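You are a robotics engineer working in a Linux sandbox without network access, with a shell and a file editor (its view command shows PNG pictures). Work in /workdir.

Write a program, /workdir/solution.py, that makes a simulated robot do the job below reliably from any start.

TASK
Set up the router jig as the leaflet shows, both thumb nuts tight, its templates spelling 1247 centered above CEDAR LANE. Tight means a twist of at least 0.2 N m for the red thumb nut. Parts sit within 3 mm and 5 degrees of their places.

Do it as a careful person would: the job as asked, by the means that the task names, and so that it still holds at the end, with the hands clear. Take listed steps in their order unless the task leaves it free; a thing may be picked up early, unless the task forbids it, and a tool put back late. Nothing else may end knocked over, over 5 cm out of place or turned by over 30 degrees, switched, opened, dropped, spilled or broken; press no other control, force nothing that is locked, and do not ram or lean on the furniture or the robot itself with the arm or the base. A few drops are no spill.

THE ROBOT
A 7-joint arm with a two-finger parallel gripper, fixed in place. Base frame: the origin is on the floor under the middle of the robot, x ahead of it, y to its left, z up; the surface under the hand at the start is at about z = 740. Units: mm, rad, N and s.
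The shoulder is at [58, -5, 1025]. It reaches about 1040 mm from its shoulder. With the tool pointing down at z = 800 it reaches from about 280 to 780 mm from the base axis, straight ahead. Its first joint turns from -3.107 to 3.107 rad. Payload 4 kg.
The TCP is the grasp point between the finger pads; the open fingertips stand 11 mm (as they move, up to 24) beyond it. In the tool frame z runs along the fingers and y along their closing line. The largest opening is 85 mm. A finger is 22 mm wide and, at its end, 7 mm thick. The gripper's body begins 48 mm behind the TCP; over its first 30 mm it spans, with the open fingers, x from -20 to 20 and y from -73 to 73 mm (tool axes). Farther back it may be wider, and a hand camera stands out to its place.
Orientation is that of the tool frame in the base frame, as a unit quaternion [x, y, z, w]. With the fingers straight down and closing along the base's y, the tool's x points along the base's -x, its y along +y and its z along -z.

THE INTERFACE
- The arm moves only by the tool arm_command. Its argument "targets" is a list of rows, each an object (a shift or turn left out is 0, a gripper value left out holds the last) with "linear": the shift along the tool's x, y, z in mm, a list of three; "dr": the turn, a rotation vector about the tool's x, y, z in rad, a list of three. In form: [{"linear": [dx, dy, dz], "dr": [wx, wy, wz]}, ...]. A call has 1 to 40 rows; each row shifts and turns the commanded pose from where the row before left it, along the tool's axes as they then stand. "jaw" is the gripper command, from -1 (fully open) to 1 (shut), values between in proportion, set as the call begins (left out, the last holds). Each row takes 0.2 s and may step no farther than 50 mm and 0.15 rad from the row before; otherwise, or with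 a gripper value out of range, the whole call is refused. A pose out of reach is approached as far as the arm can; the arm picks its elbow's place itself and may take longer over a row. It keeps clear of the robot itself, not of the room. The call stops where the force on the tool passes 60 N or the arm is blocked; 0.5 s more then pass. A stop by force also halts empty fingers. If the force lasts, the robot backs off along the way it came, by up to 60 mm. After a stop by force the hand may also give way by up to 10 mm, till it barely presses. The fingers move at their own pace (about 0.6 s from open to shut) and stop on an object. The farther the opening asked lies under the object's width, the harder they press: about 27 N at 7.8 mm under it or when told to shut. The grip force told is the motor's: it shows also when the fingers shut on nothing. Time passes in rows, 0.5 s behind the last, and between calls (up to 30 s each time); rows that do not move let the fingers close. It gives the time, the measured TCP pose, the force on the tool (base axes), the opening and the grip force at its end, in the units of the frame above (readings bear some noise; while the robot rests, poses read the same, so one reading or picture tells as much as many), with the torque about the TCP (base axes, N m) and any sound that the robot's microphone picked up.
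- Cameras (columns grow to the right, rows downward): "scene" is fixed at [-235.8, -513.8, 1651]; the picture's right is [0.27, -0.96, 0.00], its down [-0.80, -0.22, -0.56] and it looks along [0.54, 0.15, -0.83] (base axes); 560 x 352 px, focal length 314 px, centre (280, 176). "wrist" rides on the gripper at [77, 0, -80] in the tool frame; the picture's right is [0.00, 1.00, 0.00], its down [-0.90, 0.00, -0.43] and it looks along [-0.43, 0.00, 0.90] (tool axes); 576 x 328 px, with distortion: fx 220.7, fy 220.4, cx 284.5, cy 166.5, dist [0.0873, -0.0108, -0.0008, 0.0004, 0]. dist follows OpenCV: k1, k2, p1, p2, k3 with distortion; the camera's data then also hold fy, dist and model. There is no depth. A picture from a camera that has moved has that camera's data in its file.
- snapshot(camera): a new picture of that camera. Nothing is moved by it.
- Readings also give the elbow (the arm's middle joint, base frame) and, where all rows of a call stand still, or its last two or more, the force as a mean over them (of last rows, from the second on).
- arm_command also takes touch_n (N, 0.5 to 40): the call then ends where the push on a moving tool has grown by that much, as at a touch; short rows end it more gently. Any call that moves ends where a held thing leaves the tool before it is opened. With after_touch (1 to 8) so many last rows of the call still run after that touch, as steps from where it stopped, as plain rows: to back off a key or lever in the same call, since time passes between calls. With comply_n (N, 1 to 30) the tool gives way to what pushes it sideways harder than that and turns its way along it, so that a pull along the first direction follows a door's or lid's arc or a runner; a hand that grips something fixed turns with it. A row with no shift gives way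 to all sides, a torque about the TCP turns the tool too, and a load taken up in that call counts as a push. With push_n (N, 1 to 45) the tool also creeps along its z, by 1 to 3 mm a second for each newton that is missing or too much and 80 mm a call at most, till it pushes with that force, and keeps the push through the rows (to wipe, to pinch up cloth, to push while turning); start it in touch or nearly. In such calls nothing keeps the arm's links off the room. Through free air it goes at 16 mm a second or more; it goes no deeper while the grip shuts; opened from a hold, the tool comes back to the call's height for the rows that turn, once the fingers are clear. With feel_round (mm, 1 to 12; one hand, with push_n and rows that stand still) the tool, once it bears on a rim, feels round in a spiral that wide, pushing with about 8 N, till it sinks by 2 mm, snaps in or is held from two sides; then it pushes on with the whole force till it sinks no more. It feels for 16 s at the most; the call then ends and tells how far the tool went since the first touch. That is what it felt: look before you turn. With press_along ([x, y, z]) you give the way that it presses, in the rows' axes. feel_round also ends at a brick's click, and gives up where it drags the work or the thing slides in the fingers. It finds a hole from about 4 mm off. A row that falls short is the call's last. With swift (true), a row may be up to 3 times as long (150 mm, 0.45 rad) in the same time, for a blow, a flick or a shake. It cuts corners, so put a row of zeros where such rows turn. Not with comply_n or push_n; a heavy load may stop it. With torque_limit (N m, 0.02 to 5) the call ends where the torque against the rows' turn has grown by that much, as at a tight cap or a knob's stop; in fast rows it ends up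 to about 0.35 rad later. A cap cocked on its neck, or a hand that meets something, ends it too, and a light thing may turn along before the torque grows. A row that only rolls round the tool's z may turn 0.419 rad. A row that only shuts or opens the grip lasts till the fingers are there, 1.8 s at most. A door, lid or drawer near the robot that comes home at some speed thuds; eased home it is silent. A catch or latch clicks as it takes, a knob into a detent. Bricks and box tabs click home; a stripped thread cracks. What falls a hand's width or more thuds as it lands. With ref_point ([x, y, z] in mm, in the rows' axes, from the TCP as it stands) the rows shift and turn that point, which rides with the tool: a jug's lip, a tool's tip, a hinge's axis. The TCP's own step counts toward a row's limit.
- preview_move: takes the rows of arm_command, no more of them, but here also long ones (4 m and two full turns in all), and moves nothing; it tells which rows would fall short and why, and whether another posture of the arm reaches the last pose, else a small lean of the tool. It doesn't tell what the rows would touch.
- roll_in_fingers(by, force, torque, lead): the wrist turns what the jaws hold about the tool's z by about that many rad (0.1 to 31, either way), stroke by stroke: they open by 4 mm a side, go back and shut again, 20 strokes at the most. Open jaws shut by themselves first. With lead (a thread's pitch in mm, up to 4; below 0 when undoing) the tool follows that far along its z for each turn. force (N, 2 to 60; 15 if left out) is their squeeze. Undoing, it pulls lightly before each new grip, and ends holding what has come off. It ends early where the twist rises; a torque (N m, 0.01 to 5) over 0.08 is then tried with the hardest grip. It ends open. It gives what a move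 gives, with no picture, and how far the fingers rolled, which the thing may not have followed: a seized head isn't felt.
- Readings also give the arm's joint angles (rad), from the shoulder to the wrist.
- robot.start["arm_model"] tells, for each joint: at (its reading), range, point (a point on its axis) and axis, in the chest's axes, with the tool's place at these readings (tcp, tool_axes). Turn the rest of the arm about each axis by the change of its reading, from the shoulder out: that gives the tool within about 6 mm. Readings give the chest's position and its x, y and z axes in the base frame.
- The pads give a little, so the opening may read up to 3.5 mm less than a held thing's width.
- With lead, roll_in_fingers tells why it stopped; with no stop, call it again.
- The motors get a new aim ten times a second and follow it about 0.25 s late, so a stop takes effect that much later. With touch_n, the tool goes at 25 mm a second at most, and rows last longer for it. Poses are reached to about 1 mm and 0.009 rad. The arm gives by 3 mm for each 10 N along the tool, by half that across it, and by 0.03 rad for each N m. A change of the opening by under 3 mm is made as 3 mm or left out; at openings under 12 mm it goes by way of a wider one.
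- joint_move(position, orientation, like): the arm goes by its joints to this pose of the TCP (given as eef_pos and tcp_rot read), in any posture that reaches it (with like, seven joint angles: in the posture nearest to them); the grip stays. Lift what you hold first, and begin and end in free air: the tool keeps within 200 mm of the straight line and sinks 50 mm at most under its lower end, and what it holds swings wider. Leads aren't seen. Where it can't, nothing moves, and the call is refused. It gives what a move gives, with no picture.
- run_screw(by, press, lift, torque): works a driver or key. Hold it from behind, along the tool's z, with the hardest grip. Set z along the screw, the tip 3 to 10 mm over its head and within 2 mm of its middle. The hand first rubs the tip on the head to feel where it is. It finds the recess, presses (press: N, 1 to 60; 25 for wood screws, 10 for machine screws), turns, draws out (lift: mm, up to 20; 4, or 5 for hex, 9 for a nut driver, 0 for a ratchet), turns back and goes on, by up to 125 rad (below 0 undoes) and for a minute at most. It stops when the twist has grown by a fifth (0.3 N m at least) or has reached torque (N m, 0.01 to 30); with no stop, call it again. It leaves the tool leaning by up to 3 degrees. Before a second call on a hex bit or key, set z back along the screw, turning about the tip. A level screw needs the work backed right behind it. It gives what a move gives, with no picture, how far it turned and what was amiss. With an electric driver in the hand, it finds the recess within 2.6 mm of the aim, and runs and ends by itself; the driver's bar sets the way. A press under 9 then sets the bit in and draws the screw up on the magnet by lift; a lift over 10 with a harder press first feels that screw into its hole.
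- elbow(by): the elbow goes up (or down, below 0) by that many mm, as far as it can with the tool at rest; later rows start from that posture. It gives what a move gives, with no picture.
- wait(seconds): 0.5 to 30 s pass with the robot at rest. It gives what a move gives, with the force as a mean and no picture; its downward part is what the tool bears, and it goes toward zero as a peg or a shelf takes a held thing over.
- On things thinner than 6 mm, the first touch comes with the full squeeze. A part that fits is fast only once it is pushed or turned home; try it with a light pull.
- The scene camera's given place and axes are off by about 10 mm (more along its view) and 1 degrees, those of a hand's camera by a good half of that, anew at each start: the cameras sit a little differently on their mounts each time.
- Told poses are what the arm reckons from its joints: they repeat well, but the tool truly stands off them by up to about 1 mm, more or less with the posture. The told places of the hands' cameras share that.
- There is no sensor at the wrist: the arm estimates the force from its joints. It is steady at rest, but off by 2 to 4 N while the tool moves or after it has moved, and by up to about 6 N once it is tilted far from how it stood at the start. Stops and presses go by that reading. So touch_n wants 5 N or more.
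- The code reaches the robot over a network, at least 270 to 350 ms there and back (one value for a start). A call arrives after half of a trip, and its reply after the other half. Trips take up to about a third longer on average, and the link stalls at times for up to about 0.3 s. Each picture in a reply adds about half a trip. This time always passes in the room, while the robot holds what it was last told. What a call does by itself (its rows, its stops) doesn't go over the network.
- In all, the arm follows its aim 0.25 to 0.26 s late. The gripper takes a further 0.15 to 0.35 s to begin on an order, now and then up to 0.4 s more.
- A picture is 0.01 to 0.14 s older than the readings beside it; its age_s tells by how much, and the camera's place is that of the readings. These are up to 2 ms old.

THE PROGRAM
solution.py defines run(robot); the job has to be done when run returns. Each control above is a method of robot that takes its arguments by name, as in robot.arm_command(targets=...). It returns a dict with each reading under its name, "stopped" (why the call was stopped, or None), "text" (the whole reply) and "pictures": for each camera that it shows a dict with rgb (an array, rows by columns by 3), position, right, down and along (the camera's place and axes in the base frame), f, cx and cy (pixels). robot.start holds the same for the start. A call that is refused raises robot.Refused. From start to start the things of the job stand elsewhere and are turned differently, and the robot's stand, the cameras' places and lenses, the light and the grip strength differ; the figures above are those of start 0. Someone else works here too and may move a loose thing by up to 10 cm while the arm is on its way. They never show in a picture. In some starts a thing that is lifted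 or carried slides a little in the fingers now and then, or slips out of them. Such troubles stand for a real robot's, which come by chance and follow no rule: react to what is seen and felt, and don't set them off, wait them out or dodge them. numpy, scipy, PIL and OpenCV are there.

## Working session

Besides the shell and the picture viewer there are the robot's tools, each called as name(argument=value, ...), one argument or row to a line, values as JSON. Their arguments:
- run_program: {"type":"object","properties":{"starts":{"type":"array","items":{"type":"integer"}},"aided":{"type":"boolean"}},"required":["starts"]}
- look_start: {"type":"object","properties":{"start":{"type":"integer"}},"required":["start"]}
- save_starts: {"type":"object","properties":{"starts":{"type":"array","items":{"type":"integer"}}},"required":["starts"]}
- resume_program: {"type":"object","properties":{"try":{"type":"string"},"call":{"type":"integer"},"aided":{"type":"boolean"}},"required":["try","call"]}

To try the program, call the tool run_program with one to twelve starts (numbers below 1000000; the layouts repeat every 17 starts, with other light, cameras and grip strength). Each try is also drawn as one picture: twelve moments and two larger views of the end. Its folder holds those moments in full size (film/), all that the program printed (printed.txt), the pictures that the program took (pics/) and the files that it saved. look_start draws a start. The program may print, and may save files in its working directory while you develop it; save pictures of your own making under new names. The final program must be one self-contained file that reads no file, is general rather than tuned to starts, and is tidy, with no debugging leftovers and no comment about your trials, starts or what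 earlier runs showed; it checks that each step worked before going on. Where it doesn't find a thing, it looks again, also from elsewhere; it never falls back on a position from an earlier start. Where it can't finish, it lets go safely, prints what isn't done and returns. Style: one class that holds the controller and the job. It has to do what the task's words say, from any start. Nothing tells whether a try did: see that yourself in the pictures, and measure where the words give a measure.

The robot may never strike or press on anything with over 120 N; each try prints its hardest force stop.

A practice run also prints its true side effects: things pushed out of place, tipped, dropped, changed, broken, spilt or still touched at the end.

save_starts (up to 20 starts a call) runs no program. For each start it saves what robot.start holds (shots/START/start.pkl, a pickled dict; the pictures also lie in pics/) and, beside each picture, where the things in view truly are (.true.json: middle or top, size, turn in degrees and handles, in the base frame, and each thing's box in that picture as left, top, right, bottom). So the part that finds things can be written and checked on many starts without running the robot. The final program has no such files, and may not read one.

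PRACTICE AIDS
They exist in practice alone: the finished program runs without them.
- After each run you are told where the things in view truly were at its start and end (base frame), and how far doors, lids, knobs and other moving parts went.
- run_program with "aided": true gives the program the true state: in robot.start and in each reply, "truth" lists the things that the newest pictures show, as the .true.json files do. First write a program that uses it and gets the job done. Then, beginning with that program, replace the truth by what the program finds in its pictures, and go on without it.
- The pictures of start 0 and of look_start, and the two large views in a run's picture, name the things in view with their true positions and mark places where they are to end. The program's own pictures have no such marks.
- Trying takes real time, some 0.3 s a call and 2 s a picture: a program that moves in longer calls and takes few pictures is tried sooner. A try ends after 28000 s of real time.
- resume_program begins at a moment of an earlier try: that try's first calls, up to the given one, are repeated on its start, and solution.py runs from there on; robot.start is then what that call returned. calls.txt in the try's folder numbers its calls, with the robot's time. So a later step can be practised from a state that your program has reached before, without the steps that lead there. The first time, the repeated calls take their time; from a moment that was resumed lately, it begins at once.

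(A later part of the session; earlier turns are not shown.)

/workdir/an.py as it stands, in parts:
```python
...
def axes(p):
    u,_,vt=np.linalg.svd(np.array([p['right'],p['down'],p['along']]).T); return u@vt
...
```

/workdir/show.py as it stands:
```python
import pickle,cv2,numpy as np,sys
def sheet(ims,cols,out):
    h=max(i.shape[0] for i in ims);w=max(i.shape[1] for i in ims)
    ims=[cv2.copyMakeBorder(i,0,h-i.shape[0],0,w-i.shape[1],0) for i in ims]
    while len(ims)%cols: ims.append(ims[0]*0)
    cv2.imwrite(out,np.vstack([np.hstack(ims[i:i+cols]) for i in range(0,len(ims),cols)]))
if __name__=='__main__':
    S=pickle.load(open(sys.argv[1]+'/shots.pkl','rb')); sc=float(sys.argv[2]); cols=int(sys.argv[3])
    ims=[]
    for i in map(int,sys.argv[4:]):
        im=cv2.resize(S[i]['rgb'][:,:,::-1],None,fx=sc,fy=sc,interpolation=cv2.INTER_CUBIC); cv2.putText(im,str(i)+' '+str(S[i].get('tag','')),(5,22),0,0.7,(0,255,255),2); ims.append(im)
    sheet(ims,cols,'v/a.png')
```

View /workdir/v/a.png

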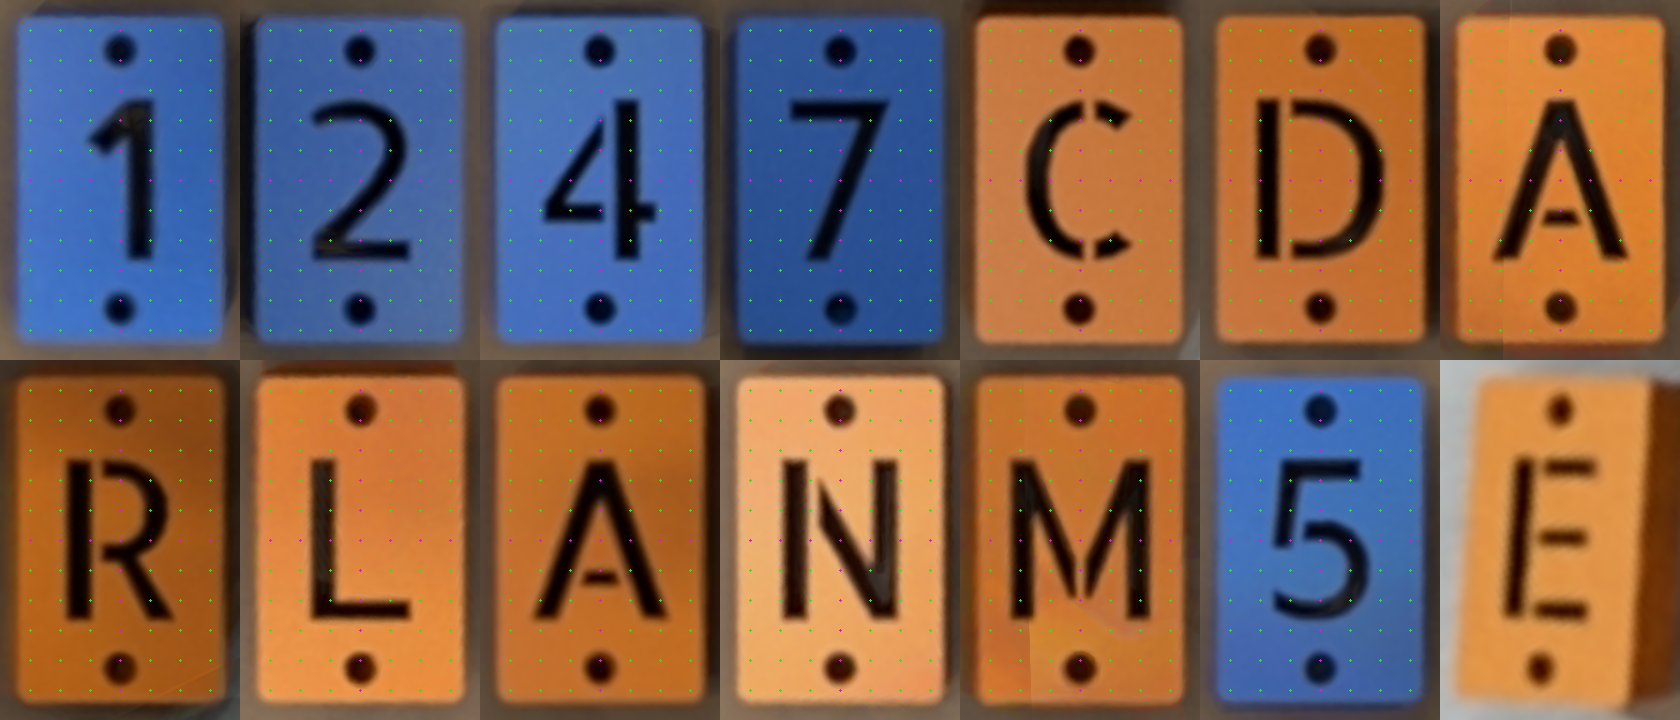

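```bash
cd /workdir; mkdir -p src; cat > src/a_head.py <<'E'
"""Set up the router letter jig: rails, clamp bars, thumb nuts, then 1247 above CEDAR LANE.

Poses are 4 x 4 matrices in mm. A part's frame lies in the middle of its top face, with z up and y
along the line on which it is gripped. The jig's frame lies in the middle of the bed, level with the
tops of its end blocks, with x along the writing and y toward the leaflet.
"""
from types import SimpleNamespace as Record

import cv2
import numpy as np
from scipy.optimize import least_squares
from scipy.spatial.transform import Rotation

THICK = 10.0  # of every loose part
POST_X, POST_Y, STUD_TOP, DOWEL_TOP = 205.0, 60.0, 33.0, 20.0
PIN_PITCH, PIN_Y, PIN_HEIGHT = 36.0, 17.0, 7.0
BLOCK_SIZE, BLOCK_HEIGHT, BASE_SIZE, BASE_HEIGHT = (40.0, 170.0), 20.0, (460.0, 190.0), 18.0
TABLE_Z, MAT_HEIGHT, RACK_HEIGHT = 740.0, 8.0, 16.0

# Size (x, y), corner radius, holes and their radius, and the mix of R, G, B in which it stands out.
SHAPES = {
    "wide rail": Record(size=(440, 43), corner=0, holes=[(-205, 0), (205, 0)], bore=3.5, tint=(-.4, 0, 1)),
    "narrow rail": Record(size=(440, 14), corner=0, holes=[(-205, 0), (205, 0)], bore=3.5, tint=(-.4, 0, 1)),
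    "clamp bar": Record(size=(150, 24), corner=0, holes=[(-60, 0), (0, 0), (60, 0)], bore=3.5, tint=(-1, 0, .3)),
    "thumb nut": Record(size=(22, 22), corner=11, holes=[(0, 0)], bore=2.7, tint=(.7, -1, -.2)),
    "digit": Record(size=(34, 54), corner=2, holes=[(0, -21.5), (0, 21.5)], bore=2.5, tint=(-1, 0, 1)),
    "letter": Record(size=(34, 54), corner=2, holes=[(0, -21.5), (0, 21.5)], bore=2.5, tint=(1, 0, -1)),
}

# The strokes cut into the templates, as runs of x, y in mm.
GLYPHS = {
    "1": [(3.5, 13, 3.5, -13), (2.5, 12, -3, 6.5)],
    "2": [(-6.5, 10.5, -3, 12, 2, 12, 5.5, 9.5, 6.2, 5, 4, 0, -6.5, -11.7, 6.5, -11.7)],
    "4": [(4.5, 13, 4.5, -13), (-1, 7.5, -7.8, -5.3, -1, -5.5), (5, -5.5, 7.8, -5.5)],
    "5": [(5, 12, -5, 12, -6.2, 0), (-1.5, 2, 2, 1.5, 5.5, -1.5, 6.2, -6, 4, -10.5, -1, -12, -6.3, -10.3)],
    "7": [(-6.5, 12, 6, 12, -3.5, -13)],
    "A": [(-9.2, -13, 0, 12.5, 9.2, -13), (-1.2, -6.2, 1.2, -6.2)],
    "C": [(-.7, 11.7, -3, 10.5, -6, 6, -7, 0, -6, -6, -3, -10.5, -.7, -11.7), (4.2, 11.5, 6.5, 10.3),
          (4.2, -11.5, 6.5, -10.3)],
    "D": [(-8.7, 13, -8.7, -13), (-3, 12, 2, 11.5, 6.5, 8, 8.8, 2, 8.8, -2, 6.5, -8, 2, -11.5, -3, -12)],
    "E": [(-6.2, 13, -6.2, -13), (-.5, 12, 6, 12), (-.5, 0, 5, 0), (-.5, -12, 6, -12)],
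    "L": [(-6.2, 13, -6.2, -11.7, 6.5, -11.7)],
    "M": [(-9.5, -13, -9.5, 13), (-8, 12, -2.3, -6.5), (2.3, -6.5, 8, 12), (9.5, 13, 9.5, -13)],
    "N": [(-7.5, 13, -7.5, -13), (-1.9, 5.5, 6.5, -12), (7.5, 13, 7.5, -13)],
    "R": [(-7, 13, -7, -13), (-1.2, 12, 2, 11.5, 5.3, 8.5, 5.8, 4, 3.5, -.5, -1.2, -2), (0, -2, 6.5, -13)],
}


class Failed(Exception):
    """A step that cannot be done."""


# ---------------------------------------------------------------------------------------- geometry

def frame(position=(0, 0, 0), turn=(0, 0, 0)):
    """A pose from a position and a rotation vector or matrix."""
    pose = np.eye(4)
    turn = np.array(turn, float)
    pose[:3, :3] = turn if turn.ndim == 2 else Rotation.from_rotvec(turn).as_matrix()
    pose[:3, 3] = position
    return pose


def flat(x=0.0, y=0.0, z=0.0, yaw=0.0):
    return frame((x, y, z), (0, 0, yaw))


def inverse(pose):
    return frame(-pose[:3, 3] @ pose[:3, :3], pose[:3, :3].T)


def carry(pose, points):
    return np.asarray(points, float) @ pose[:3, :3].T + pose[:3, 3]


def turn_of(pose):
    return Rotation.from_matrix(pose[:3, :3]).as_rotvec()


def yaw_of(pose):
    return np.arctan2(pose[1, 0], pose[0, 0])


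def tilt_of(pose):
    return np.arccos(min(1.0, abs(pose[2, 2])))


def wrap(angle):
    return (angle + np.pi) % (2 * np.pi) - np.pi


def norm(vectors):
    return np.linalg.norm(vectors, axis=-1)


def squared_up(axes):
    """The rotation nearest to three rounded axes."""
    u, _, vt = np.linalg.svd(np.array(axes, float).T)
    return u @ vt


def grid(xs, ys, z=0.0):
    x, y = np.meshgrid(xs, ys)
    return np.stack([x, y, np.full_like(x, z, dtype=float)], -1)


def ring(centre, radius, count):
    """Points on a level circle, and their outward normals."""
    angles = np.arange(count) * 2 * np.pi / count
    normals = np.stack([np.cos(angles), np.sin(angles), 0 * angles], -1)
    return np.array([*centre, 0.0]) + radius * normals, normals


def outline(size, corner, spacing):
    """Points on the rim of a rectangle, clear of its corners, and their outward normals."""
    if 2 * corner >= min(size):
        return ring((0, 0), corner, 40)
    points, normals = [], []
    for axis in (0, 1):
        reach = size[1 - axis] / 2 - corner - 2
        for along in np.linspace(-reach, reach, max(5, int(2 * reach / spacing))):
            for side in (-1, 1):
                normals.append(side * np.eye(3)[axis])
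                points.append(normals[-1] * size[axis] / 2 + along * np.eye(3)[1 - axis])
    return np.array(points), np.array(normals)


def edge_model(shape):
    """The edges of a part: points, outward normals, the depth of the wall below, and which are holes."""
    points, normals = outline(shape.size, shape.corner, 2.0 if max(shape.size) < 100 else 3.0)
    rim = len(points)
    for hole in shape.holes:
        on_hole, outward = ring(hole, shape.bore, 16)
        points, normals = np.vstack([points, on_hole]), np.vstack([normals, -outward])
    hole = np.arange(len(points)) >= rim
    return Record(points=points, normals=normals, hole=hole, wall=np.where(hole, 0.0, THICK),
                  tint=np.where(hole[:, None], 0.5, np.array(shape.tint, float)))


def glyph_face(strokes):
    """A template's face, 1 where it is solid, at 2 pixels a mm over x -14 .. 14 and y -25 .. 25."""
    face = np.full((408, 232), 255, np.uint8)
    for stroke in strokes:
        run = np.round(np.reshape(stroke, (-1, 2)) * 8 + (115.5, 203.5)).astype(np.int32)
        cv2.polylines(face, [run], False, 0, 28)
    face[:97] = face[311:] = 255
    for row in (32, 376):
        cv2.circle(face, (116, row), 20, 0, -1)
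    return cv2.GaussianBlur(face.astype(np.float32) / 255, (0, 0), 5)[4::4, 4::4]


def fingertip(opening):
    """How far the fingertips stand beyond the TCP."""
    return float(np.interp(opening, (0, 20, 30, 42, 55, 64, 75, 85), (24, 24, 23.5, 22.3, 20, 18, 14.8, 11)))


def hand_boxes(opening):
    """Boxes in the tool frame, as two corners each, that hold the fingers, their links and the palm."""
    half, tip = opening / 2, fingertip(opening)
    boxes = [((-20, -45, -80), (20, 45, -48))]
    for side in (-1, 1):
        boxes += [((-11.5, side * (half - .3), tip - 40), (11.5, side * (half + 7.5), tip + .3)),
                  ((-14, side * (half + 6), tip - 45), (14, side * (half + 16), tip - 20)),
                  ((-20, side * (half + 2), -70), (20, side * (half / 2 + 58), tip - 38))]
    return np.sort(np.array(boxes, float), axis=1)


EDGES = {kind: edge_model(shape) for kind, shape in SHAPES.items()}
FACES = {sign: glyph_face(strokes) for sign, strokes in GLYPHS.items()}
FACE_POINTS = grid(np.arange(-28, 29) / 2, np.arange(-50, 51) / 2)
HALF_TURN = flat(yaw=np.pi)
FACE_DOWN = frame(turn=(0, np.pi, 0))

E
cat > src/c_vision.py <<'E'
    # ------------------------------------------------------------------------------------ pictures

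    def view_of(self, picture, opening=None):
        """A picture with its lens and pose; one from the hand also knows the tool's pose and opening."""
        told = frame(picture["position"], squared_up([picture[k] for k in ("right", "down", "along")]))
        lens = (picture["f"], picture.get("fy", picture["f"]), picture["cx"], picture["cy"])
        image = cv2.GaussianBlur(np.asarray(picture["rgb"], np.float32), (0, 0), 0.5)
        tool = None if opening is None else told @ inverse(self.mount)
        return Record(image=image, lens=lens, dist=picture.get("dist", np.zeros(5)), told=told, tool=tool,
                      opening=opening)

    def eye(self, view):
        return view.told if view.tool is None else view.told @ self.mount_error

    def project(self, view, points, eye=None):
        local = carry(inverse(self.eye(view) if eye is None else eye), points)
        x, y = np.moveaxis(np.clip(local[..., :2] / np.maximum(local[..., 2:], 1e-3), -1.6, 1.6), -1, 0)
        k1, k2, p1, p2, k3 = view.dist
        fx, fy, cx, cy = view.lens
        r = x * x + y * y
        gain = 1 + r * (k1 + r * (k2 + r * k3))
        return np.stack([fx * (x * gain + 2 * p1 * x * y + p2 * (r + 2 * x * x)) + cx,
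                         fy * (y * gain + p1 * (r + 2 * y * y) + 2 * p2 * x * y) + cy], -1)

    def in_sight(self, view, points):
        """Which points lie in the picture and are not hidden by the hand."""
        pixels = self.project(view, points)
        seen = np.all((pixels > 2) & (pixels < np.array(view.image.shape[1::-1]) - 3), -1)
        if view.tool is not None:
            eye = (self.mount @ self.mount_error)[:3, 3]
            rays = (carry(inverse(view.tool), points) - eye + 1e-9).astype(np.float32)
            slack = 0.0 if self.calibrated else 8.0
            for low, high in hand_boxes(view.opening):
                a, b = (low - slack - eye) / rays, (high + slack - eye) / rays
                enter, leave = np.minimum(a, b).max(-1), np.maximum(a, b).min(-1)
                seen &= (enter > leave) | (enter > 1) | (leave < 0)
        return seen

    @staticmethod
    def sample(view, pixels):
        where = pixels.astype(np.float32).reshape(-1, pixels.shape[-2], 2)
        colours = cv2.remap(view.image, where, None, cv2.INTER_CUBIC, borderMode=cv2.BORDER_REPLICATE)
        return np.maximum(colours, 0).reshape(*pixels.shape[:-1], 3)

    def colours(self, view, points):
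        """The colours that the view shows at a grid of points, and which of them are in sight."""
        return self.sample(view, self.project(view, points)), self.in_sight(view, points)

    # ------------------------------------------------------------------------------- fitting edges

    def match_edges(self, model, pose, view, reach):
        """Find a model's edges within reach pixels of where the pose puts them.

        Gives each edge's offset in pixels, how a small twist of the pose moves it, and its strength.
        """
        to_eye = carry(inverse(pose), self.eye(view)[:3, 3]) - model.points
        drop = model.wall[:, None] * (0, 0, -1.0)
        tangents = np.cross((0, 0, 1.0), model.normals)
        pixel = lambda local: self.project(view, carry(pose, local))
        wall_seen = np.sum(to_eye * model.normals, -1) > 0
        points = model.points + drop * wall_seen[:, None]
        centres = pixel(points)
        slopes = np.stack([pixel(points + 0.01 * axis) - centres for axis in np.eye(3)], -1) / 0.01
        along = np.einsum("nij,nj->ni", slopes, tangents)
        along /= np.maximum(norm(along), 1e-9)[:, None]
        across = along[:, ::-1] * (1, -1)
        across *= np.sign(np.einsum("ni,nij,nj->n", across, slopes, model.normals))[:, None]
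        gains = np.einsum("ni,nij->nj", across, slopes)
        margin = 2.0 / np.maximum(np.abs(np.sum(gains * model.normals, -1)), 0.3)[:, None] * model.normals
        seen = self.in_sight(view, carry(pose, points + margin)) & self.in_sight(view, carry(pose, points - margin))

        steps = np.arange(-reach - 1, reach + 1.01, 0.25)
        line = centres[:, None] + across[:, None] * steps[:, None]
        width = np.where(model.hole, 0.4, 1.2)[:, None, None] * along[:, None]
        profile = sum(self.sample(view, line + k * width) for k in (-1, 0, 1)) / 3
        fall = np.einsum("nsc,nc->ns", profile[:, :-4] - profile[:, 4:], model.tint)
        steps = steps[2:-2]
        peaks = (fall[:, 1:-1] >= fall[:, :-2]) & (fall[:, 1:-1] > fall[:, 2:])
        merit = np.where(peaks, fall[:, 1:-1], 0) * np.exp(-0.5 * (steps[1:-1] / reach) ** 2)
        best, each = merit.argmax(1) + 1, np.arange(len(points))
        before, top, after = (fall[each, best + k] for k in (-1, 0, 1))
        offset = steps[best] + 0.125 * (before - after) / np.minimum(before - 2 * top + after, -1e-6)
        strength = np.where(merit.max(1) > 1.0, top, 0.0)
        return Record(offset=np.where(strength > 0, offset, 9.0)[seen], strength=strength[seen], hole=model.hole[seen],
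                      twist=np.hstack([gains, np.cross(points, gains)])[seen], index=each[seen])

    def fit(self, model, pose, views, reaches=(5, 3, 2, 1.5), spread=(20, 20, 5, .3, .3, .5)):
        """Fit a model to its edges in the views; spread is how far each of its six freedoms may be off."""
        start, stiffness = pose, 1 / np.square(spread)
        for reach in reaches:
            found = [self.match_edges(model, pose, view, reach) for view in views]
            offset, strength, hole, twist = (np.concatenate([getattr(f, k) for f in found])
                                             for k in ("offset", "strength", "hole", "twist"))
            if len(offset) < 12:
                return Record(pose=pose, rim=0.0, holes=0.0, count=0)
            trust = strength ** 2 / (strength ** 2 + 36) * np.where(hole, 4.0, 1.0)
            gone = inverse(start) @ pose
            gone, step = np.r_[gone[:3, 3], turn_of(gone)], np.zeros(6)
            for scale in np.geomspace(reach, max(0.25, reach / 6), 6):
                weight = trust / (1 + ((offset - twist @ step) / scale) ** 2) ** 2
                step = np.linalg.solve((twist.T * weight) @ twist + np.diag(stiffness),
                                       (twist.T * weight) @ offset - stiffness * gone)
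            pose = pose @ frame(step[:3], step[3:])
        good = (np.abs(offset - twist @ step) < 0.7) & (strength > 2)
        share = lambda which: good[which].mean() if which.any() else 0.0
        return Record(pose=pose, rim=share(~hole), holes=share(hole), count=len(offset))

    # ------------------------------------------------------------------------------- finding parts

    def plan_view(self, view, height, pixel=1.0):
        """The level plane at that height as the view shows it: its points, colours and what is in sight."""
        eye = self.eye(view)
        above = eye[2, 3] - height
        middle = eye[:2, 3] + eye[:2, 2] * 0.5 * above
        span = np.arange(-1.25 * above, 1.25 * above, pixel)
        points = grid(middle[0] + span, middle[1] + span, height)
        seen = self.in_sight(view, points[::3, ::3]).astype(np.uint8)
        seen = cv2.erode(np.kron(seen, np.ones((3, 3), np.uint8))[:len(span), :len(span)], np.ones((5, 5)))
        return Record(points=points, image=self.sample(view, self.project(view, points)), seen=seen > 0)

    @staticmethod
    def dark_spots(plan, radius):
        """Round dark spots of about that radius: their places, and the colours around them."""
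        smooth = cv2.GaussianBlur(plan.image, (0, 0), 0.8)
        bright = smooth.max(-1) + 6
        shifts = np.round(ring((0, 0), radius + 1.7, 8)[0][:, :2]).astype(int)
        around = np.sort([np.roll(bright, shift, (0, 1)) for shift in shifts], 0)[1]
        depth = np.where(plan.seen, 1 - cv2.GaussianBlur(bright, (0, 0), radius / 2.5) / around, 0)
        rows, columns = np.nonzero((depth > 0.15) & (depth == cv2.dilate(depth, np.ones((7, 7)))))
        size = len(bright)
        colours = np.median([smooth[(rows + r) % size, (columns + c) % size] for r, c in shifts], 0)
        return plan.points[rows, columns], colours.reshape(-1, 3)

    @staticmethod
    def hole_pairs(spots, kind, slack):
        """The level poses that put a part's two end holes on two of the spots."""
        first, last = np.array(SHAPES[kind].holes, float)[[0, -1]]
        gaps = norm(spots[:, None] - spots[None])
        own = np.arctan2(*(last - first)[::-1])
        return [flat(*(spots[i] + spots[j]) / 2, np.arctan2(*(spots[j] - spots[i])[1::-1]) - own)
                for i, j in np.argwhere(np.triu(np.abs(gaps - norm(last - first)) < slack))]

    def read_glyph(self, kind, pose, view):
        """The sign on a template: how well it matches, the sign, and the template's upright pose."""
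        colours, seen = self.colours(view, carry(pose, FACE_POINTS))
        if seen.mean() < 0.7:
            return 0.0, None, pose
        bright = colours.max(-1)
        face = (bright / (cv2.blur(cv2.dilate(bright, np.ones((13, 13))), (13, 13)) + 1))[seen]
        face = (face - face.mean()) / (face.std() + 1e-6)
        readings = [(float(np.mean(face * (model[seen] - model[seen].mean())) / model[seen].std()), sign, pose @ turn)
                    for sign in GLYPHS if sign.isdigit() == (kind == "digit")
                    for model, turn in ((FACES[sign], np.eye(4)), (FACES[sign][::-1, ::-1], HALF_TURN))]
        return max(readings, key=lambda reading: reading[0])

    def find_templates(self, view, plan):
        spots, colours = self.dark_spots(plan, SHAPES["digit"].bore)
        warmth = (colours[:, 0] - colours[:, 2]) / (colours.max(1) + 1)
        found = []
        for kind, which in (("digit", warmth < -0.15), ("letter", warmth > 0.3)):
            guesses = [self.read_glyph(kind, pose, view) for pose in self.hole_pairs(spots[which], kind, 8)]
            for match, _, pose in sorted(guesses, key=lambda guess: -guess[0]):
                if match > 0.3 and all(norm(pose[:2, 3] - other.pose[:2, 3]) > 25 for other in found):
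                    fitted = self.fit(EDGES[kind], pose, [view], (4, 4, 3, 2, 1.5), (20, 20, 12, .3, .3, .5))
                    match, sign, pose = self.read_glyph(kind, fitted.pose, view)
                    if match > 0.75 and fitted.rim > 0.4:
                        found.append(Record(kind=kind, sign=sign, pose=pose, score=match, rim=fitted.rim))
        return found

    def find_bed(self, view):
        """The bed's rough pose and how well it matches: a broad board of light wood on a green base."""
        span = np.arange(-1000, 1000, 5.0)
        colours, seen = self.colours(view, grid(span, span, TABLE_Z + BASE_HEIGHT + BLOCK_HEIGHT))
        red, green, blue = np.moveaxis(colours * seen[..., None], -1, 0)
        wood = np.clip((red - blue) / np.median(view.image) - 0.2, 0, 0.3) / 0.3 * (green > 0.55 * red)
        base = np.clip((green - red) / (green + red + 10) - 0.04, 0, 0.06) / 0.06
        near = np.hypot(*np.meshgrid(span, span)) < 850
        best = (-1.0, None)
        for yaw in np.radians(np.arange(0, 180, 3)):
            x, y = np.abs(np.moveaxis(carry(flat(yaw=-yaw), grid(span[148:253], span[148:253])), -1, 0))[:2]
            board, beside = (x < 222) & (y < 70), (x < 240) & (y < 105) & ((x > 228) | (y > 80))
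            board, beside = (np.float32(mask / mask.sum()) for mask in (board, beside))
            match = (cv2.filter2D(wood, -1, board - beside) + cv2.filter2D(base, -1, beside)) * near
            row, column = np.unravel_index(match.argmax(), match.shape)
            if match[row, column] > best[0]:
                best = (match[row, column], flat(span[column], span[row], TABLE_Z + BASE_HEIGHT + BLOCK_HEIGHT, yaw))
        match, pose = best
        return match, pose if pose[:2, 1] @ pose[:2, 3] > 0 else pose @ HALF_TURN

E
cat > src/b_init.py <<'E'

class RouterJigJob:
    """Looks, moves and does the job."""

    def __init__(self, robot):
        self.robot = robot
        self.state = robot.start
        self.arm = robot.start["arm_model"]
        self.aim = self.tool()
        wrist = robot.start["pictures"]["wrist"]
        camera = frame(wrist["position"], squared_up([wrist[k] for k in ("right", "down", "along")]))
        self.mount = inverse(frame(self.state["eef_pos"], squared_up(self.arm["tool_axes"]))) @ camera
        self.mount_error = np.eye(4)
        self.calibrated = False

    def tool(self):
        return frame(self.state["eef_pos"], Rotation.from_quat(self.state["tcp_rot"]).as_matrix())

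E
cat > mk.sh <<'E'
cd /workdir; cat src/*.py > job.py
E
sh mk.sh; cat > t1.py <<'E'
from job import *
import pickle,json,time
for s in range(37):
    st=pickle.load(open(f'shots/{s}/start.pkl','rb')); j=RouterJigJob(Record(start=st))
    b=[x for x in json.load(open(f'shots/{s}/pics/000_scene.true.json'))['things'] if 'bed' in x['name']][0]
    t=time.time(); o=[]
    for v in (j.view_of(st['pictures']['scene']),j.view_of(st['pictures']['wrist'],85)):
        m,p=j.find_bed(v); o+=['%.2f'%m,(p[:2,3]-b['centre'][:2]).round().tolist(),round(np.degrees(yaw_of(p))-b['yaw'])]
    print(s,*o,b['centre'][:2] if s>16 else '',end=' | ' if s%2==0 else '\n')
print(time.time()-t,j.mount.round(4))
E
python3 t1.py
```

```text
0 1.08 [-17.0, -3.0] 0 0.82 [3.0, 2.0] 0  | 1 1.10 [37.0, -8.0] 0 0.92 [-13.0, 2.0] 0 
2 1.20 [3.0, 8.0] 0 0.40 [-137.0, -107.0] -3  | 3 1.24 [-22.0, 22.0] 0 1.01 [8.0, -3.0] 0 
4 1.29 [22.0, 2.0] 0 1.14 [7.0, -8.0] 0  | 5 1.11 [-16.0, -2.0] 0 0.95 [-11.0, -2.0] 0 
6 1.18 [7.0, 10.0] 0 0.61 [-168.0, -145.0] -9  | 7 1.15 [23.0, -12.0] 0 0.81 [-77.0, -72.0] 0 
8 1.26 [3.0, 2.0] 0 1.16 [3.0, 7.0] 0  | 9 1.20 [-21.0, 8.0] 0 1.03 [-1.0, -7.0] 0 
10 0.89 [-2.0, 18.0] 0 0.86 [83.0, 93.0] 0  | 11 1.20 [7.0, -18.0] 0 1.20 [2.0, 2.0] 0 
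12 1.32 [-3.0, -8.0] 0 1.12 [2.0, 7.0] 0  | 13 1.12 [3.0, -18.0] 0 0.67 [88.0, 97.0] 0 
14 1.13 [-2.0, 2.0] 0 0.86 [83.0, 82.0] 3  | 15 1.06 [3.0, 12.0] 0 0.87 [8.0, 12.0] 0 
16 1.49 [-8.0, -8.0] 0 1.01 [-3.0, 2.0] 0  | 17 1.06 [8.0, -18.0] 0 0.69 [-62.0, -63.0] 0 [397.0, -357.0]
18 1.10 [2.0, 17.0] 0 1.08 [7.0, 2.0] 0 [483.0, 78.0] | 19 1.25 [-22.0, 3.0] 0 0.97 [73.0, 78.0] 0 [397.0, -428.0]
20 1.11 [-17.0, -13.0] 0 0.90 [58.0, 67.0] 0 [397.0, -357.0] | 21 1.21 [-23.0, 22.0] 0 0.87 [7.0, -23.0] 0 [483.0, 78.0]
22 1.25 [-11.0, 23.0] 0 0.56 [-141.0, -127.0] -3 [361.0, -393.0] | 23 1.20 [7.0, 5.0] 0 0.66 [-83.0, -85.0] -3 [413.0, -365.0]
24 1.23 [-12.0, 38.0] 0 0.46 [-152.0, -147.0] 0 [397.0, -428.0] | 25 1.27 [3.0, -8.0] 0 0.76 [-52.0, -53.0] 0 [432.0, -322.0]
26 1.26 [14.0, -7.0] 0 0.77 [-131.0, -122.0] 0 [326.0, -428.0] | 27 1.15 [-12.0, -8.0] 0 0.77 [-62.0, -58.0] 0 [432.0, -392.0]
28 1.23 [22.0, -13.0] 0 0.72 [-3.0, 12.0] 0 [483.0, 78.0] | 29 1.25 [-18.0, 2.0] 0 0.82 [-8.0, -83.0] -3 [483.0, -22.0]
30 1.24 [13.0, 17.0] 0 0.67 [-157.0, -168.0] 0 [432.0, -322.0] | 31 1.27 [18.0, 17.0] 0 0.78 [-127.0, -128.0] 0 [467.0, -357.0]
32 1.27 [-7.0, 22.0] 0 1.09 [-2.0, 7.0] 0 [467.0, -357.0] | 33 0.92 [22.0, -3.0] 3 0.46 [-158.0, -138.0] 0 [538.0, -357.0]
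34 1.27 [-7.0, 2.0] 0 0.99 [3.0, 2.0] 0 [397.0, -357.0] | 35 1.16 [22.0, 22.0] 0 0.99 [-8.0, -8.0] 0 [483.0, 78.0]
36 1.46 [8.0, 8.0] 0 1.05 [-12.0, 3.0] 0 [397.0, -428.0] | 1.6852607727050781 [[-8.00000e-04 -9.02400e-01 -4.30900e-01  7.70308e+01]
 [ 1.00000e+00 -8.00000e-04 -2.00000e-04  1.64000e-02]
 [-2.00000e-04 -4.30900e-01  9.02400e-01 -8.06619e+01]
 [ 0.00000e+00  0.00000e+00  0.00000e+00  1.00000e+00]]
```

```bash
cd /workdir; cat > tl.py <<'E'
from job import *
import job,pickle,json,time
from show import sheet
def load1(run='runs/005_start1'):
    st=pickle.load(open('shots/1/start.pkl','rb')); j=RouterJigJob(Record(start=st))
    x=pickle.load(open('cal1.pkl','rb'))[2]; j.mount_error=frame(x[3:6],x[:3]); j.calibrated=True
    S=pickle.load(open(run+'/shots.pkl','rb'))
    return j,[j.view_of(p,p['last']['width']) for p in S]
def ps(p): return '(%.1f %.1f %.1f y%.1f t%.1f)'%(*p[:3,3],np.degrees(yaw_of(p)),np.degrees(tilt_of(p)))
E
cat > t2.py <<'E'
from tl import *
j,V=load1()
A={}
t=time.time()
for i,v in enumerate(V):
    pl=j.plan_view(v,758); f=j.find_templates(v,pl)
    if i<30: print(i,''.join(sorted(x.sign for x in f)),end='; ')
    for x in f: A.setdefault((x.sign,int(x.pose[1,3]>0)),[]).append([*x.pose[:3,3],np.degrees(yaw_of(x.pose)),*np.degrees(x.pose[:2,2]),x.score,x.rim])
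print(time.time()-t)
np.set_printoptions(suppress=True,linewidth=200)
for k,a in sorted(A.items()): a=np.array(a); print(k,len(a),np.median(a,0).round(2),a.std(0).round(2)[:6],a.min(0)[6:].round(2))
E
python3 t2.py
cat > t3.py <<'E'
from tl import *
j,V=load1()
def solve(name,size,centre,yaw,wall,tint,views,sides=range(4),corner=0):
    # free: 4 side offsets, top height, wall depth
    p,n=outline(size,corner,3); side=np.array([0 if a>.5 else 1 if a<-.5 else 2 if b>.5 else 3 for a,b,_ in n]); k=np.isin(side,list(sides)); p,n,side=p[k],n[k],side[k]
    x=np.zeros(6); pose=flat(*centre,yaw)
    for reach in (6,4,3,2,1.5):
        m=Record(points=p+n*x[side][:,None]+[0,0,x[4]],normals=n,hole=np.zeros(len(p),bool),wall=np.full(len(p),wall+x[5]+x[4] if wall else 0),tint=np.tile(tint,(len(p),1)).astype(float))
        A=[];b=[]
        for v in views:
            r=j.match_edges(m,pose,v,reach); ws=(((carry(inverse(pose),j.eye(v)[:3,3])-m.points)*n).sum(1)>0)[r.index]&(wall>0)
            a=np.zeros((len(r.index),6)); a[np.arange(len(a)),side[r.index]]=(r.twist[:,:3]*n[r.index]).sum(1); a[:,4]=r.twist[:,2]*~ws; a[:,5]=-r.twist[:,2]*ws
            A.append(a[r.strength>4]);b.append(r.offset[r.strength>4])
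        A=np.vstack(A);b=np.concatenate(b); d=np.zeros(6)
        for sc in np.geomspace(reach,.4,6):
            w=1/(1+((b-A@d)/sc)**2)**2; d=np.linalg.solve((A.T*w)@A+np.eye(6)*.1,(A.T*w)@b)
        x+=d
    print(name,'size %.2f %.2f'%(size[0]+x[0]+x[1],size[1]+x[2]+x[3]),'centre',carry(pose,[(x[0]-x[1])/2,(x[2]-x[3])/2,x[4]]).round(2),'bottom %.2f'%(centre[2]-wall-x[5]),'res %.2f'%np.median(abs(b-A@d)),len(b),x[:4].round(2))
y=-np.pi/2
solve('blockL',(40,170),(483,283,778.8),y,20,(1,-.5,-.5),V[30:39],(1,2,3))
solve('blockR',(40,170),(483,-127,778.8),y,20,(1,-.5,-.5),V[39:47],(0,2,3))
solve('base',(460,190),(483,78,758.8),y,18,(-1,0,-.3),V[30:49])
solve('board',(370,150),(483,78,778.8),y,20,(1,-.5,-.5),V[30:49],(2,3))
solve('bar',(150,24),(546,-288,758.8),np.radians(178),10,(-1,0,.3),V[:15])
solve('wide',(440,43),(309,83,766.8),y+.005,0,(-.4,0,1),V[30:49])
solve('nar',(440,14),(360,83,766.8),y+.005,0,(-.4,0,1),V[30:49])
E
python3 t3.py
```

```text
0 27ACDER; 1 ACER; 2 27ADR; 3 2ACDER; 4 27ACDR; 5 27ACDR; 6 27ACDER; 7 27AER; 8 27ADER; 9 27ACDER; 10 2AER; 11 27ACDER; 12 27ACDR; 13 27AD; 14 27ACDR; 15 145ALMN; 16 145ALMN; 17 145ALMN; 18 145ALMN; 19 15AMN; 20 15AELMN; 21 145ALMN; 22 15AMN; 23 145ALMN; 24 145ELMN; 25 15ELMN; 26 15AELMN; 27 145AELMN; 28 145LMN; 29 14ALMN; 12.92248797416687
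('1', 1) 19 [389.67 433.4  759.28 -89.95   0.48   0.28   0.98   1.  ] [1.23 1.24 2.73 0.58 2.27 2.46] [0.94 0.81]
('2', 0) 18 [ 406.37 -221.85  758.53   97.01   -0.13   -0.61    0.98    0.94] [0.88 0.66 1.65 0.62 2.   3.95] [0.94 0.68]
('4', 1) 13 [306.63 373.04 757.22 -90.22   0.96   0.18   0.97   0.92] [0.76 0.76 2.09 0.42 1.72 2.9 ] [0.95 0.74]
('5', 1) 19 [472.72 433.56 759.11 -89.96   0.29   0.33   0.97   1.  ] [0.71 0.95 1.99 0.74 1.56 1.17] [0.95 0.59]
('7', 0) 14 [ 503.79 -292.87  758.69   -3.84   -0.47    0.48    0.98    0.83] [0.76 0.94 1.8  0.61 2.77 2.14] [0.96 0.68]
('A', 0) 17 [ 390.02 -281.45  759.82  -92.19    0.3     0.58    0.98    1.  ] [1.42 1.24 3.13 0.43 2.69 3.06] [0.95 0.74]
('A', 1) 20 [472.89 373.34 758.17 -89.78  -0.81   0.13   0.98   0.97] [2.02 1.75 3.44 0.62 2.76 3.94] [0.95 0.68]
('C', 0) 11 [ 298.06 -242.62  755.85 -158.37    2.28   -0.74    0.97    0.9 ] [1.67 0.95 3.29 0.86 3.27 1.65] [0.92 0.69]
('D', 0) 20 [ 475.5  -224.33  757.69  -92.25   -0.08   -0.36    0.97    1.  ] [1.17 1.31 2.67 0.77 2.41 3.4 ] [0.96 0.81]
('E', 0) 9 [ 263.31 -351.    757.9   163.98    0.34    0.94    0.96    0.81] [1.48 0.78 3.11 0.51 5.16 1.98] [0.93 0.68]
('E', 1) 5 [288.22 538.97 756.45 -65.9    0.17  13.81   0.97   1.  ] [1.6  1.54 1.57 1.67 1.15 0.44] [0.92 0.94]
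('L', 1) 16 [307.27 433.47 758.42 -89.94   0.22   0.07   0.99   0.86] [2.31 2.16 3.55 0.95 1.84 2.22] [0.95 0.52]
('M', 1) 21 [389.76 373.44 758.65 -89.97   0.12   1.08   0.96   1.  ] [0.71 1.08 1.71 0.63 1.34 2.91] [0.94 0.56]
('N', 1) 15 [389.66 493.44 758.85 -89.97   0.14  -2.72   0.98   0.82] [1.11 1.49 3.1  0.79 3.79 3.9 ] [0.95 0.62]
('R', 0) 14 [ 381.44 -347.18  758.56  -56.93    0.43    1.18    0.97    0.99] [1.28 0.51 2.44 0.4  3.55 2.23] [0.96 0.79]
blockL size 41.66 169.77 centre [482.65 283.83 779.29] bottom 761.81 res 0.19 559 [ 0.    1.66 -0.47  0.24]
blockR size 40.64 170.16 centre [ 483.   -127.32  778.77] bottom 761.64 res 0.21 537 [0.64 0.   0.09 0.08]
base size 460.31 190.37 centre [482.94  78.46 758.92] bottom 742.57 res 0.22 2412 [-0.3   0.61  0.13  0.24]
board size 370.00 148.37 centre [482.92  78.   778.96] bottom 761.83 res 0.19 1438 [ 0.    0.   -0.89 -0.74]
bar size 150.00 17.75 centre [ 545.93 -289.94  758.59] bottom 759.41 res 0.14 62 [ 0.    0.   -1.18 -5.07]
wide size 440.32 42.83 centre [309.12  83.05 766.34] bottom 766.80 res 0.32 1666 [ 0.11  0.21  0.04 -0.21]
nar size 439.80 13.93 centre [360.19  83.43 766.58] bottom 766.80 res 0.35 1601 [-0.52  0.32  0.16 -0.23]
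```

```bash
cd /workdir; python3 - <<'E'
s=open('src/c_vision.py').read()
a=s.index("    def match_edges"); b=s.index("    def fit(")
s=s[:a]+'''    def match_edges(self, model, pose, view, reach):
        """Find the top edges of a model within reach pixels of where the pose puts them.

        Gives each edge's offset in pixels, how a small twist of the pose moves it, and how far to trust it.
        """
        def pixel(local):
            return self.project(view, carry(pose, local))

        points, normals = model.points, model.normals
        centres = pixel(points)
        slopes = np.stack([pixel(points + 0.01 * axis) - centres for axis in np.eye(3)], -1) / 0.01
        along = np.einsum("nij,nj->ni", slopes, np.cross((0, 0, 1.0), normals))
        along /= np.maximum(norm(along), 1e-9)[:, None]
        across = along[:, ::-1] * (1, -1)
        across *= np.sign(np.einsum("ni,nij,nj->n", across, slopes, normals))[:, None]
        gains = np.einsum("ni,nij->nj", across, slopes)
        margin = 2.0 / np.maximum(np.sum(gains * normals, -1), 0.3)[:, None] * normals
        seen = self.in_sight(view, carry(pose, points + margin)) & self.in_sight(view, carry(pose, points - margin))

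        # Where the wall below an edge shows, the top stands out by being brighter; a sliver of wall blurs the edge.
        wall = -gains[:, 2] * model.wall
        tint = np.where(wall[:, None] > 3, 0.5, model.tint)
        steps = np.arange(-reach - 1, reach + 1.01, 0.25)
        line = centres[:, None] + across[:, None] * steps[:, None]
        width = np.where(model.hole, 0.4, 1.2)[:, None, None] * along[:, None]
        profile = sum(self.sample(view, line + k * width) for k in (-1, 0, 1)) / 3
        fall = np.einsum("nsc,nc->ns", profile[:, :-4] - profile[:, 4:], tint)
        steps = steps[2:-2]
        peaks = (fall[:, 1:-1] >= fall[:, :-2]) & (fall[:, 1:-1] > fall[:, 2:])
        merit = np.where(peaks, fall[:, 1:-1], 0) * np.exp(-0.5 * (steps[1:-1] / reach) ** 2)
        best, each = merit.argmax(1) + 1, np.arange(len(points))
        before, top, after = (fall[each, best + k] for k in (-1, 0, 1))
        offset = steps[best] + 0.125 * (before - after) / np.minimum(before - 2 * top + after, -1e-6)
        strength = np.where(merit.max(1) > 1.0, top, 0.0)
        trust = strength ** 2 / (strength ** 2 + 36) * np.select([model.hole, wall > 3, wall > 0.4], [4, 0.5, 0.05], 1)
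        return Record(offset=np.where(strength > 0, offset, 9.0)[seen], trust=trust[seen], hole=model.hole[seen],
                      twist=np.hstack([gains, np.cross(points, gains)])[seen], index=each[seen])

'''+s[b:]
s=s.replace('''            offset, strength, hole, twist = (np.concatenate([getattr(f, k) for f in found])
                                             for k in ("offset", "strength", "hole", "twist"))''','''            offset, trust, hole, twist = (np.concatenate([getattr(f, k) for f in found])
                                          for k in ("offset", "trust", "hole", "twist"))''')
s=s.replace("            trust = strength ** 2 / (strength ** 2 + 36) * np.where(hole, 4.0, 1.0)\n","")
s=s.replace("good = (np.abs(offset - twist @ step) < 0.7) & (strength > 2)","good = np.abs(offset - twist @ step) < 0.7")
open('src/c_vision.py','w').write(s)
s=open('t3.py').read()
s=s.replace("; a[:,4]=r.twist[:,2]*~ws; a[:,5]=-r.twist[:,2]*ws","; a[:,4]=r.twist[:,2]; a[:,5]=r.twist[:,5]/100").replace("r.strength>4","r.trust>.2").replace("wall+x[5]+x[4] if wall else 0","wall").replace("        x+=d\n","        x+=d; pose=pose@flat(yaw=d[5]/100)\n").replace("'bottom %.2f'%(centre[2]-wall-x[5])","'yaw %.3f'%np.degrees(yaw_of(pose))").replace("y+.005,0,","y+.005,10,")
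s+='''
for k,c,a,vs in (('clamp bar',(546,-288,758.8),178,V[:15]),('clamp bar',(554,541,757),-177,V[15:30]),('wide rail',(309,83,766.8),-89.7,V[30:49]),('narrow rail',(360,83,766.8),-89.7,V[30:49]),('narrow rail',(258,82,766.8),-89.7,V[30:49])):
    f=j.fit(EDGES[k],flat(*c,np.radians(a)),vs); print(k,ps(f.pose),f.rim,f.holes)
'''
open('t3.py','w').write(s)
E
sh mk.sh; python3 t2.py | tail -15; python3 t3.py
```

```text
('1', 1) 19 [389.85 433.39 759.75 -89.92   0.03   0.07   0.98   1.  ] [0.38 0.82 1.21 0.21 1.92 1.34] [0.93 0.86]
('2', 0) 18 [ 406.41 -222.13  759.58   97.07    0.01    0.33    0.98    0.99] [0.36 0.43 0.96 0.22 0.93 0.92] [0.94 0.9 ]
('4', 1) 13 [307.89 373.43 759.25 -90.06   0.16   0.31   0.97   1.  ] [0.34 0.35 1.07 0.3  0.68 0.86] [0.95 0.56]
('5', 1) 19 [472.44 433.46 760.16 -89.92   0.78   0.18   0.98   1.  ] [0.5  0.5  1.11 0.26 0.91 0.94] [0.96 0.66]
('7', 0) 14 [ 503.37 -292.67  760.03   -3.77   -0.06    0.17    0.98    1.  ] [0.47 0.75 0.92 0.35 0.39 0.8 ] [0.97 0.79]
('A', 0) 17 [ 390.18 -281.5   760.2   -92.21   -0.43    0.6     0.98    1.  ] [0.49 0.5  0.96 0.19 1.99 0.85] [0.95 0.68]
('A', 1) 20 [472.7  373.51 759.71 -90.09   0.14   0.15   0.98   1.  ] [0.38 0.5  0.93 0.33 1.22 1.08] [0.96 0.68]
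('C', 0) 11 [ 299.73 -243.    758.92 -157.98    0.61    0.17    0.98    1.  ] [0.59 0.26 0.93 0.27 0.61 0.62] [0.94 0.69]
('D', 0) 20 [ 475.27 -224.66  759.39  -92.25    0.04    0.44    0.98    0.99] [0.42 0.46 0.78 0.22 0.76 0.9 ] [0.96 0.71]
('E', 0) 9 [ 264.31 -350.68  759.18  163.38    0.12    0.02    0.96    0.96] [0.88 0.32 0.89 0.33 0.79 0.74] [0.94 0.67]
('E', 1) 5 [288.61 538.46 757.59 -66.42  -0.4   12.92   0.97   1.  ] [0.67 0.51 0.97 0.51 0.54 0.16] [0.93 0.98]
('L', 1) 16 [308.05 433.53 760.05 -89.93  -0.39   0.06   0.99   1.  ] [0.62 0.52 1.66 0.22 1.1  0.83] [0.95 0.81]
('M', 1) 21 [389.88 373.58 759.75 -89.9   -0.07   0.27   0.96   1.  ] [0.46 0.61 0.8  0.18 0.67 0.88] [0.94 0.74]
('N', 1) 15 [389.76 493.19 759.62 -90.    -0.05  -0.75   0.98   1.  ] [0.32 0.35 0.61 0.17 0.78 1.02] [0.97 0.85]
('R', 0) 14 [ 381.64 -347.02  760.1   -56.93   -0.79    0.43    0.97    0.98] [0.48 0.33 1.01 0.24 1.27 1.15] [0.96 0.52]
blockL size 41.64 169.58 centre [482.66 283.82 779.46] yaw -89.926 res 0.19 539 [ 0.    1.64 -0.55  0.13]
blockR size 40.38 169.56 centre [ 482.92 -127.19  779.6 ] yaw -89.957 res 0.28 546 [ 0.38  0.   -0.3  -0.14]
base size 460.02 189.43 centre [482.97  78.47 759.96] yaw -89.961 res 0.23 2432 [-0.45  0.48 -0.32 -0.25]
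board size 370.00 148.08 centre [482.91  78.   779.3 ] yaw -89.963 res 0.21 1381 [ 0.    0.   -1.06 -0.87]
bar size 150.00 26.41 centre [ 545.78 -294.25  758.62] yaw 178.016 res 0.15 68 [ 0.    0.    7.46 -5.05]
wide size 440.27 42.69 centre [309.27  83.04 766.54] yaw -89.609 res 0.23 1602 [ 0.1   0.17  0.11 -0.42]
nar size 439.78 13.76 centre [360.26  83.41 766.65] yaw -89.612 res 0.20 1518 [-0.52  0.3   0.14 -0.38]
clamp bar (545.8 -287.5 758.9 y178.5 t8.7) 0.10717614165890028 0.49581589958158995
clamp bar (553.9 542.1 757.3 y-172.1 t8.9) 0.15106951871657753 0.5591715976331361
wide rail (309.2 83.1 766.5 y-89.6 t0.0) 0.8663919952913478 0.8714859437751004
narrow rail (360.3 83.5 766.6 y-89.6 t0.1) 0.8469976905311778 0.9506578947368421
narrow rail (258.3 82.9 766.3 y-89.6 t1.7) 0.6927651139742319 0.9722222222222222
```

```bash
cd /workdir; cat > t4.py <<'E'
from tl import *
j,V=load1()
def crop(j,v,pose,w,h,res,g=0.6,dots=5):
    pts=carry(pose,grid((np.arange(w*res)+.5)/res-w/2,h/2-(np.arange(h*res)+.5)/res)); im=j.sample(v,j.project(v,pts))
    im=(255*(np.clip(im,0,255)/255)**g).astype(np.uint8)[:,:,::-1].copy()
    if dots:
      for a in range(-int(w/2/dots),int(w/2/dots)+1):
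        for b in range(-int(h/2/dots),int(h/2/dots)+1): im[min(int((h/2-b*dots)*res),h*res-1),min(int((a*dots+w/2)*res),w*res-1)]=(0,255,0) if a and b else (255,0,255)
    return im
if __name__=='__main__':
    ims=[crop(j,V[i],flat(546,-288,758.8,np.radians(178)),180,50,3) for i in (0,3,6,9,12,40)]+[crop(j,V[i],flat(554,542,757,np.radians(-177)),180,50,3) for i in (15,18,21)]
    sheet(ims,3,'v/b.png')
    ims=[crop(j,V[i],flat(445,-355,758.8,0),45,45,6) for i in (1,4,7,10,13,43)]
    sheet(ims,6,'v/c.png'); cv2.imwrite('v/a.png',np.vstack([cv2.imread('v/b.png'),cv2.imread('v/c.png')]))
E
python3 t4.py
```

```text
(no output)
```

View /workdir/v/a.png

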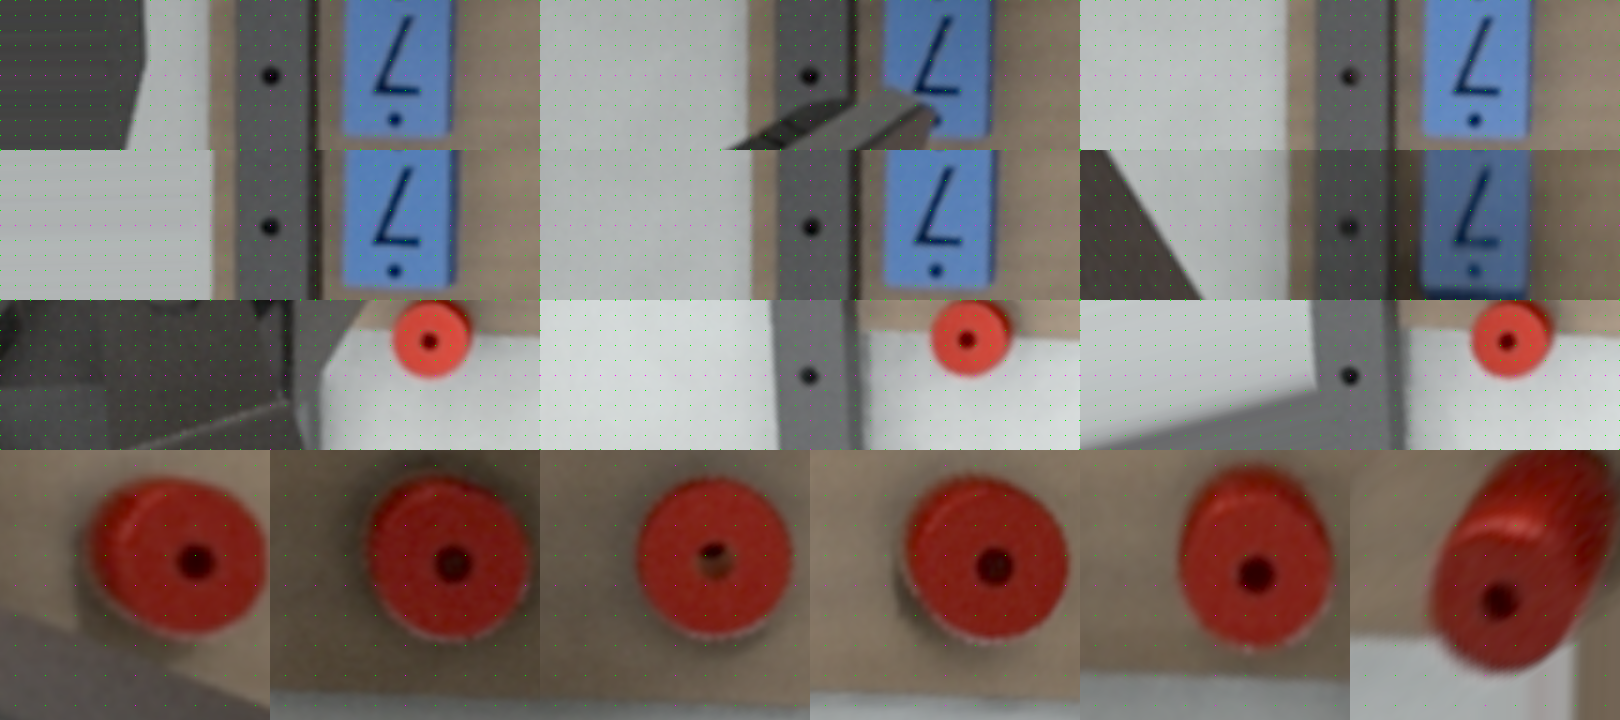

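```bash
cd /workdir; cat > t5.py <<'E'
from tl import *
j,V=load1()
for k,c,a,vs in (('clamp bar',(546,-288,758.8),88,V[:15]),('clamp bar',(554,542,757),93,V[15:30])):
    f=j.fit(EDGES[k],flat(*c,np.radians(a)),vs); print(k,ps(f.pose),f.rim,f.holes)
    print([ps(j.fit(EDGES[k],f.pose,[v]).pose) for v in vs[:6]])
    for h in (-60,0,60):
        p,n=ring((0,0),3.5,16); m=Record(points=p,normals=-n,hole=np.ones(16,bool),wall=np.zeros(16),tint=np.full((16,3),.5))
        g=j.fit(m,f.pose@flat(h),vs,spread=(5,5,5,.001,.001,.001)); print(h,(inverse(f.pose)@g.pose)[:3,3].round(2),np.median(np.concatenate([(lambda r:r.offset/norm(r.twist[:,:2]))(j.match_edges(m,g.pose,v,1.5)) for v in vs])).round(2))
p,n=ring((0,0),3,16); m=Record(points=p,normals=-n,hole=np.ones(16,bool),wall=np.zeros(16),tint=np.full((16,3),.5))
vs=V[:15]+V[39:47]
g=j.fit(m,flat(446,-356,761),vs,spread=(5,5,5,.001,.001,.001)); print(ps(g.pose),g.holes,np.median(np.concatenate([(lambda r:r.offset/norm(r.twist[:,:2]))(j.match_edges(m,g.pose,v,1.5)) for v in vs])).round(2))
for z,sgn in ((0,-1),(-12,1)):
    p,n=ring((0,0),13,40); p[:,2]=z; m=Record(points=p,normals=n,hole=np.zeros(40,bool),wall=np.zeros(40),tint=np.tile((.7,-1,-.2),(40,1)))
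    A=[];b=[]
    for v in vs:
        r=j.match_edges(m,g.pose,v,3); k=(r.twist[:,2]*sgn<-.1)&(r.offset<5); A.append(np.c_[(r.twist[:,:3]*n[r.index]).sum(1),r.twist[:,2]][k]); b.append(r.offset[k])
    print(z,least_squares(lambda x:np.vstack(A)@x-np.concatenate(b),[0,0],loss='cauchy',f_scale=.3).x)
E
python3 t5.py
```

```text
clamp bar (546.1 -287.3 758.3 y87.7 t0.3) 0.9365530303030303 0.8817635270541082
['(546.6 -287.6 757.1 y88.2 t1.3)', '(546.1 -287.3 758.3 y87.7 t0.3)', '(546.5 -287.6 758.1 y88.3 t1.6)', '(546.4 -287.2 758.1 y87.3 t0.8)', '(547.2 -287.4 757.2 y87.9 t0.3)', '(546.9 -286.5 757.1 y88.1 t0.2)']
-60 [-59.65   0.06   0.07] 0.19
0 [-0.12  0.09  0.43] 0.24
60 [59.27  0.18  0.76] 0.31
clamp bar (553.8 542.3 757.3 y92.4 t6.0) 0.8583450210378681 0.9364548494983278
['(553.8 542.3 757.3 y92.4 t6.0)', '(553.8 542.3 757.3 y92.4 t6.0)', '(553.8 542.3 757.3 y92.4 t6.0)', '(554.5 542.9 756.3 y92.6 t5.7)', '(554.7 543.1 755.8 y92.8 t5.4)', '(554.0 543.5 756.1 y92.8 t5.5)']
-60 [-59.64  -0.69  -0.85] 0.12
0 [-0.36  0.09  0.31] 0.23
60 [ 5.994e+01  1.000e-02 -2.000e-02] 0.22
(444.6 -355.9 764.2 y-0.0 t0.0) 0.3671875 0.63
0 [-0.39158563  1.24326656]
-12 [0.52926074 0.75116127]
```

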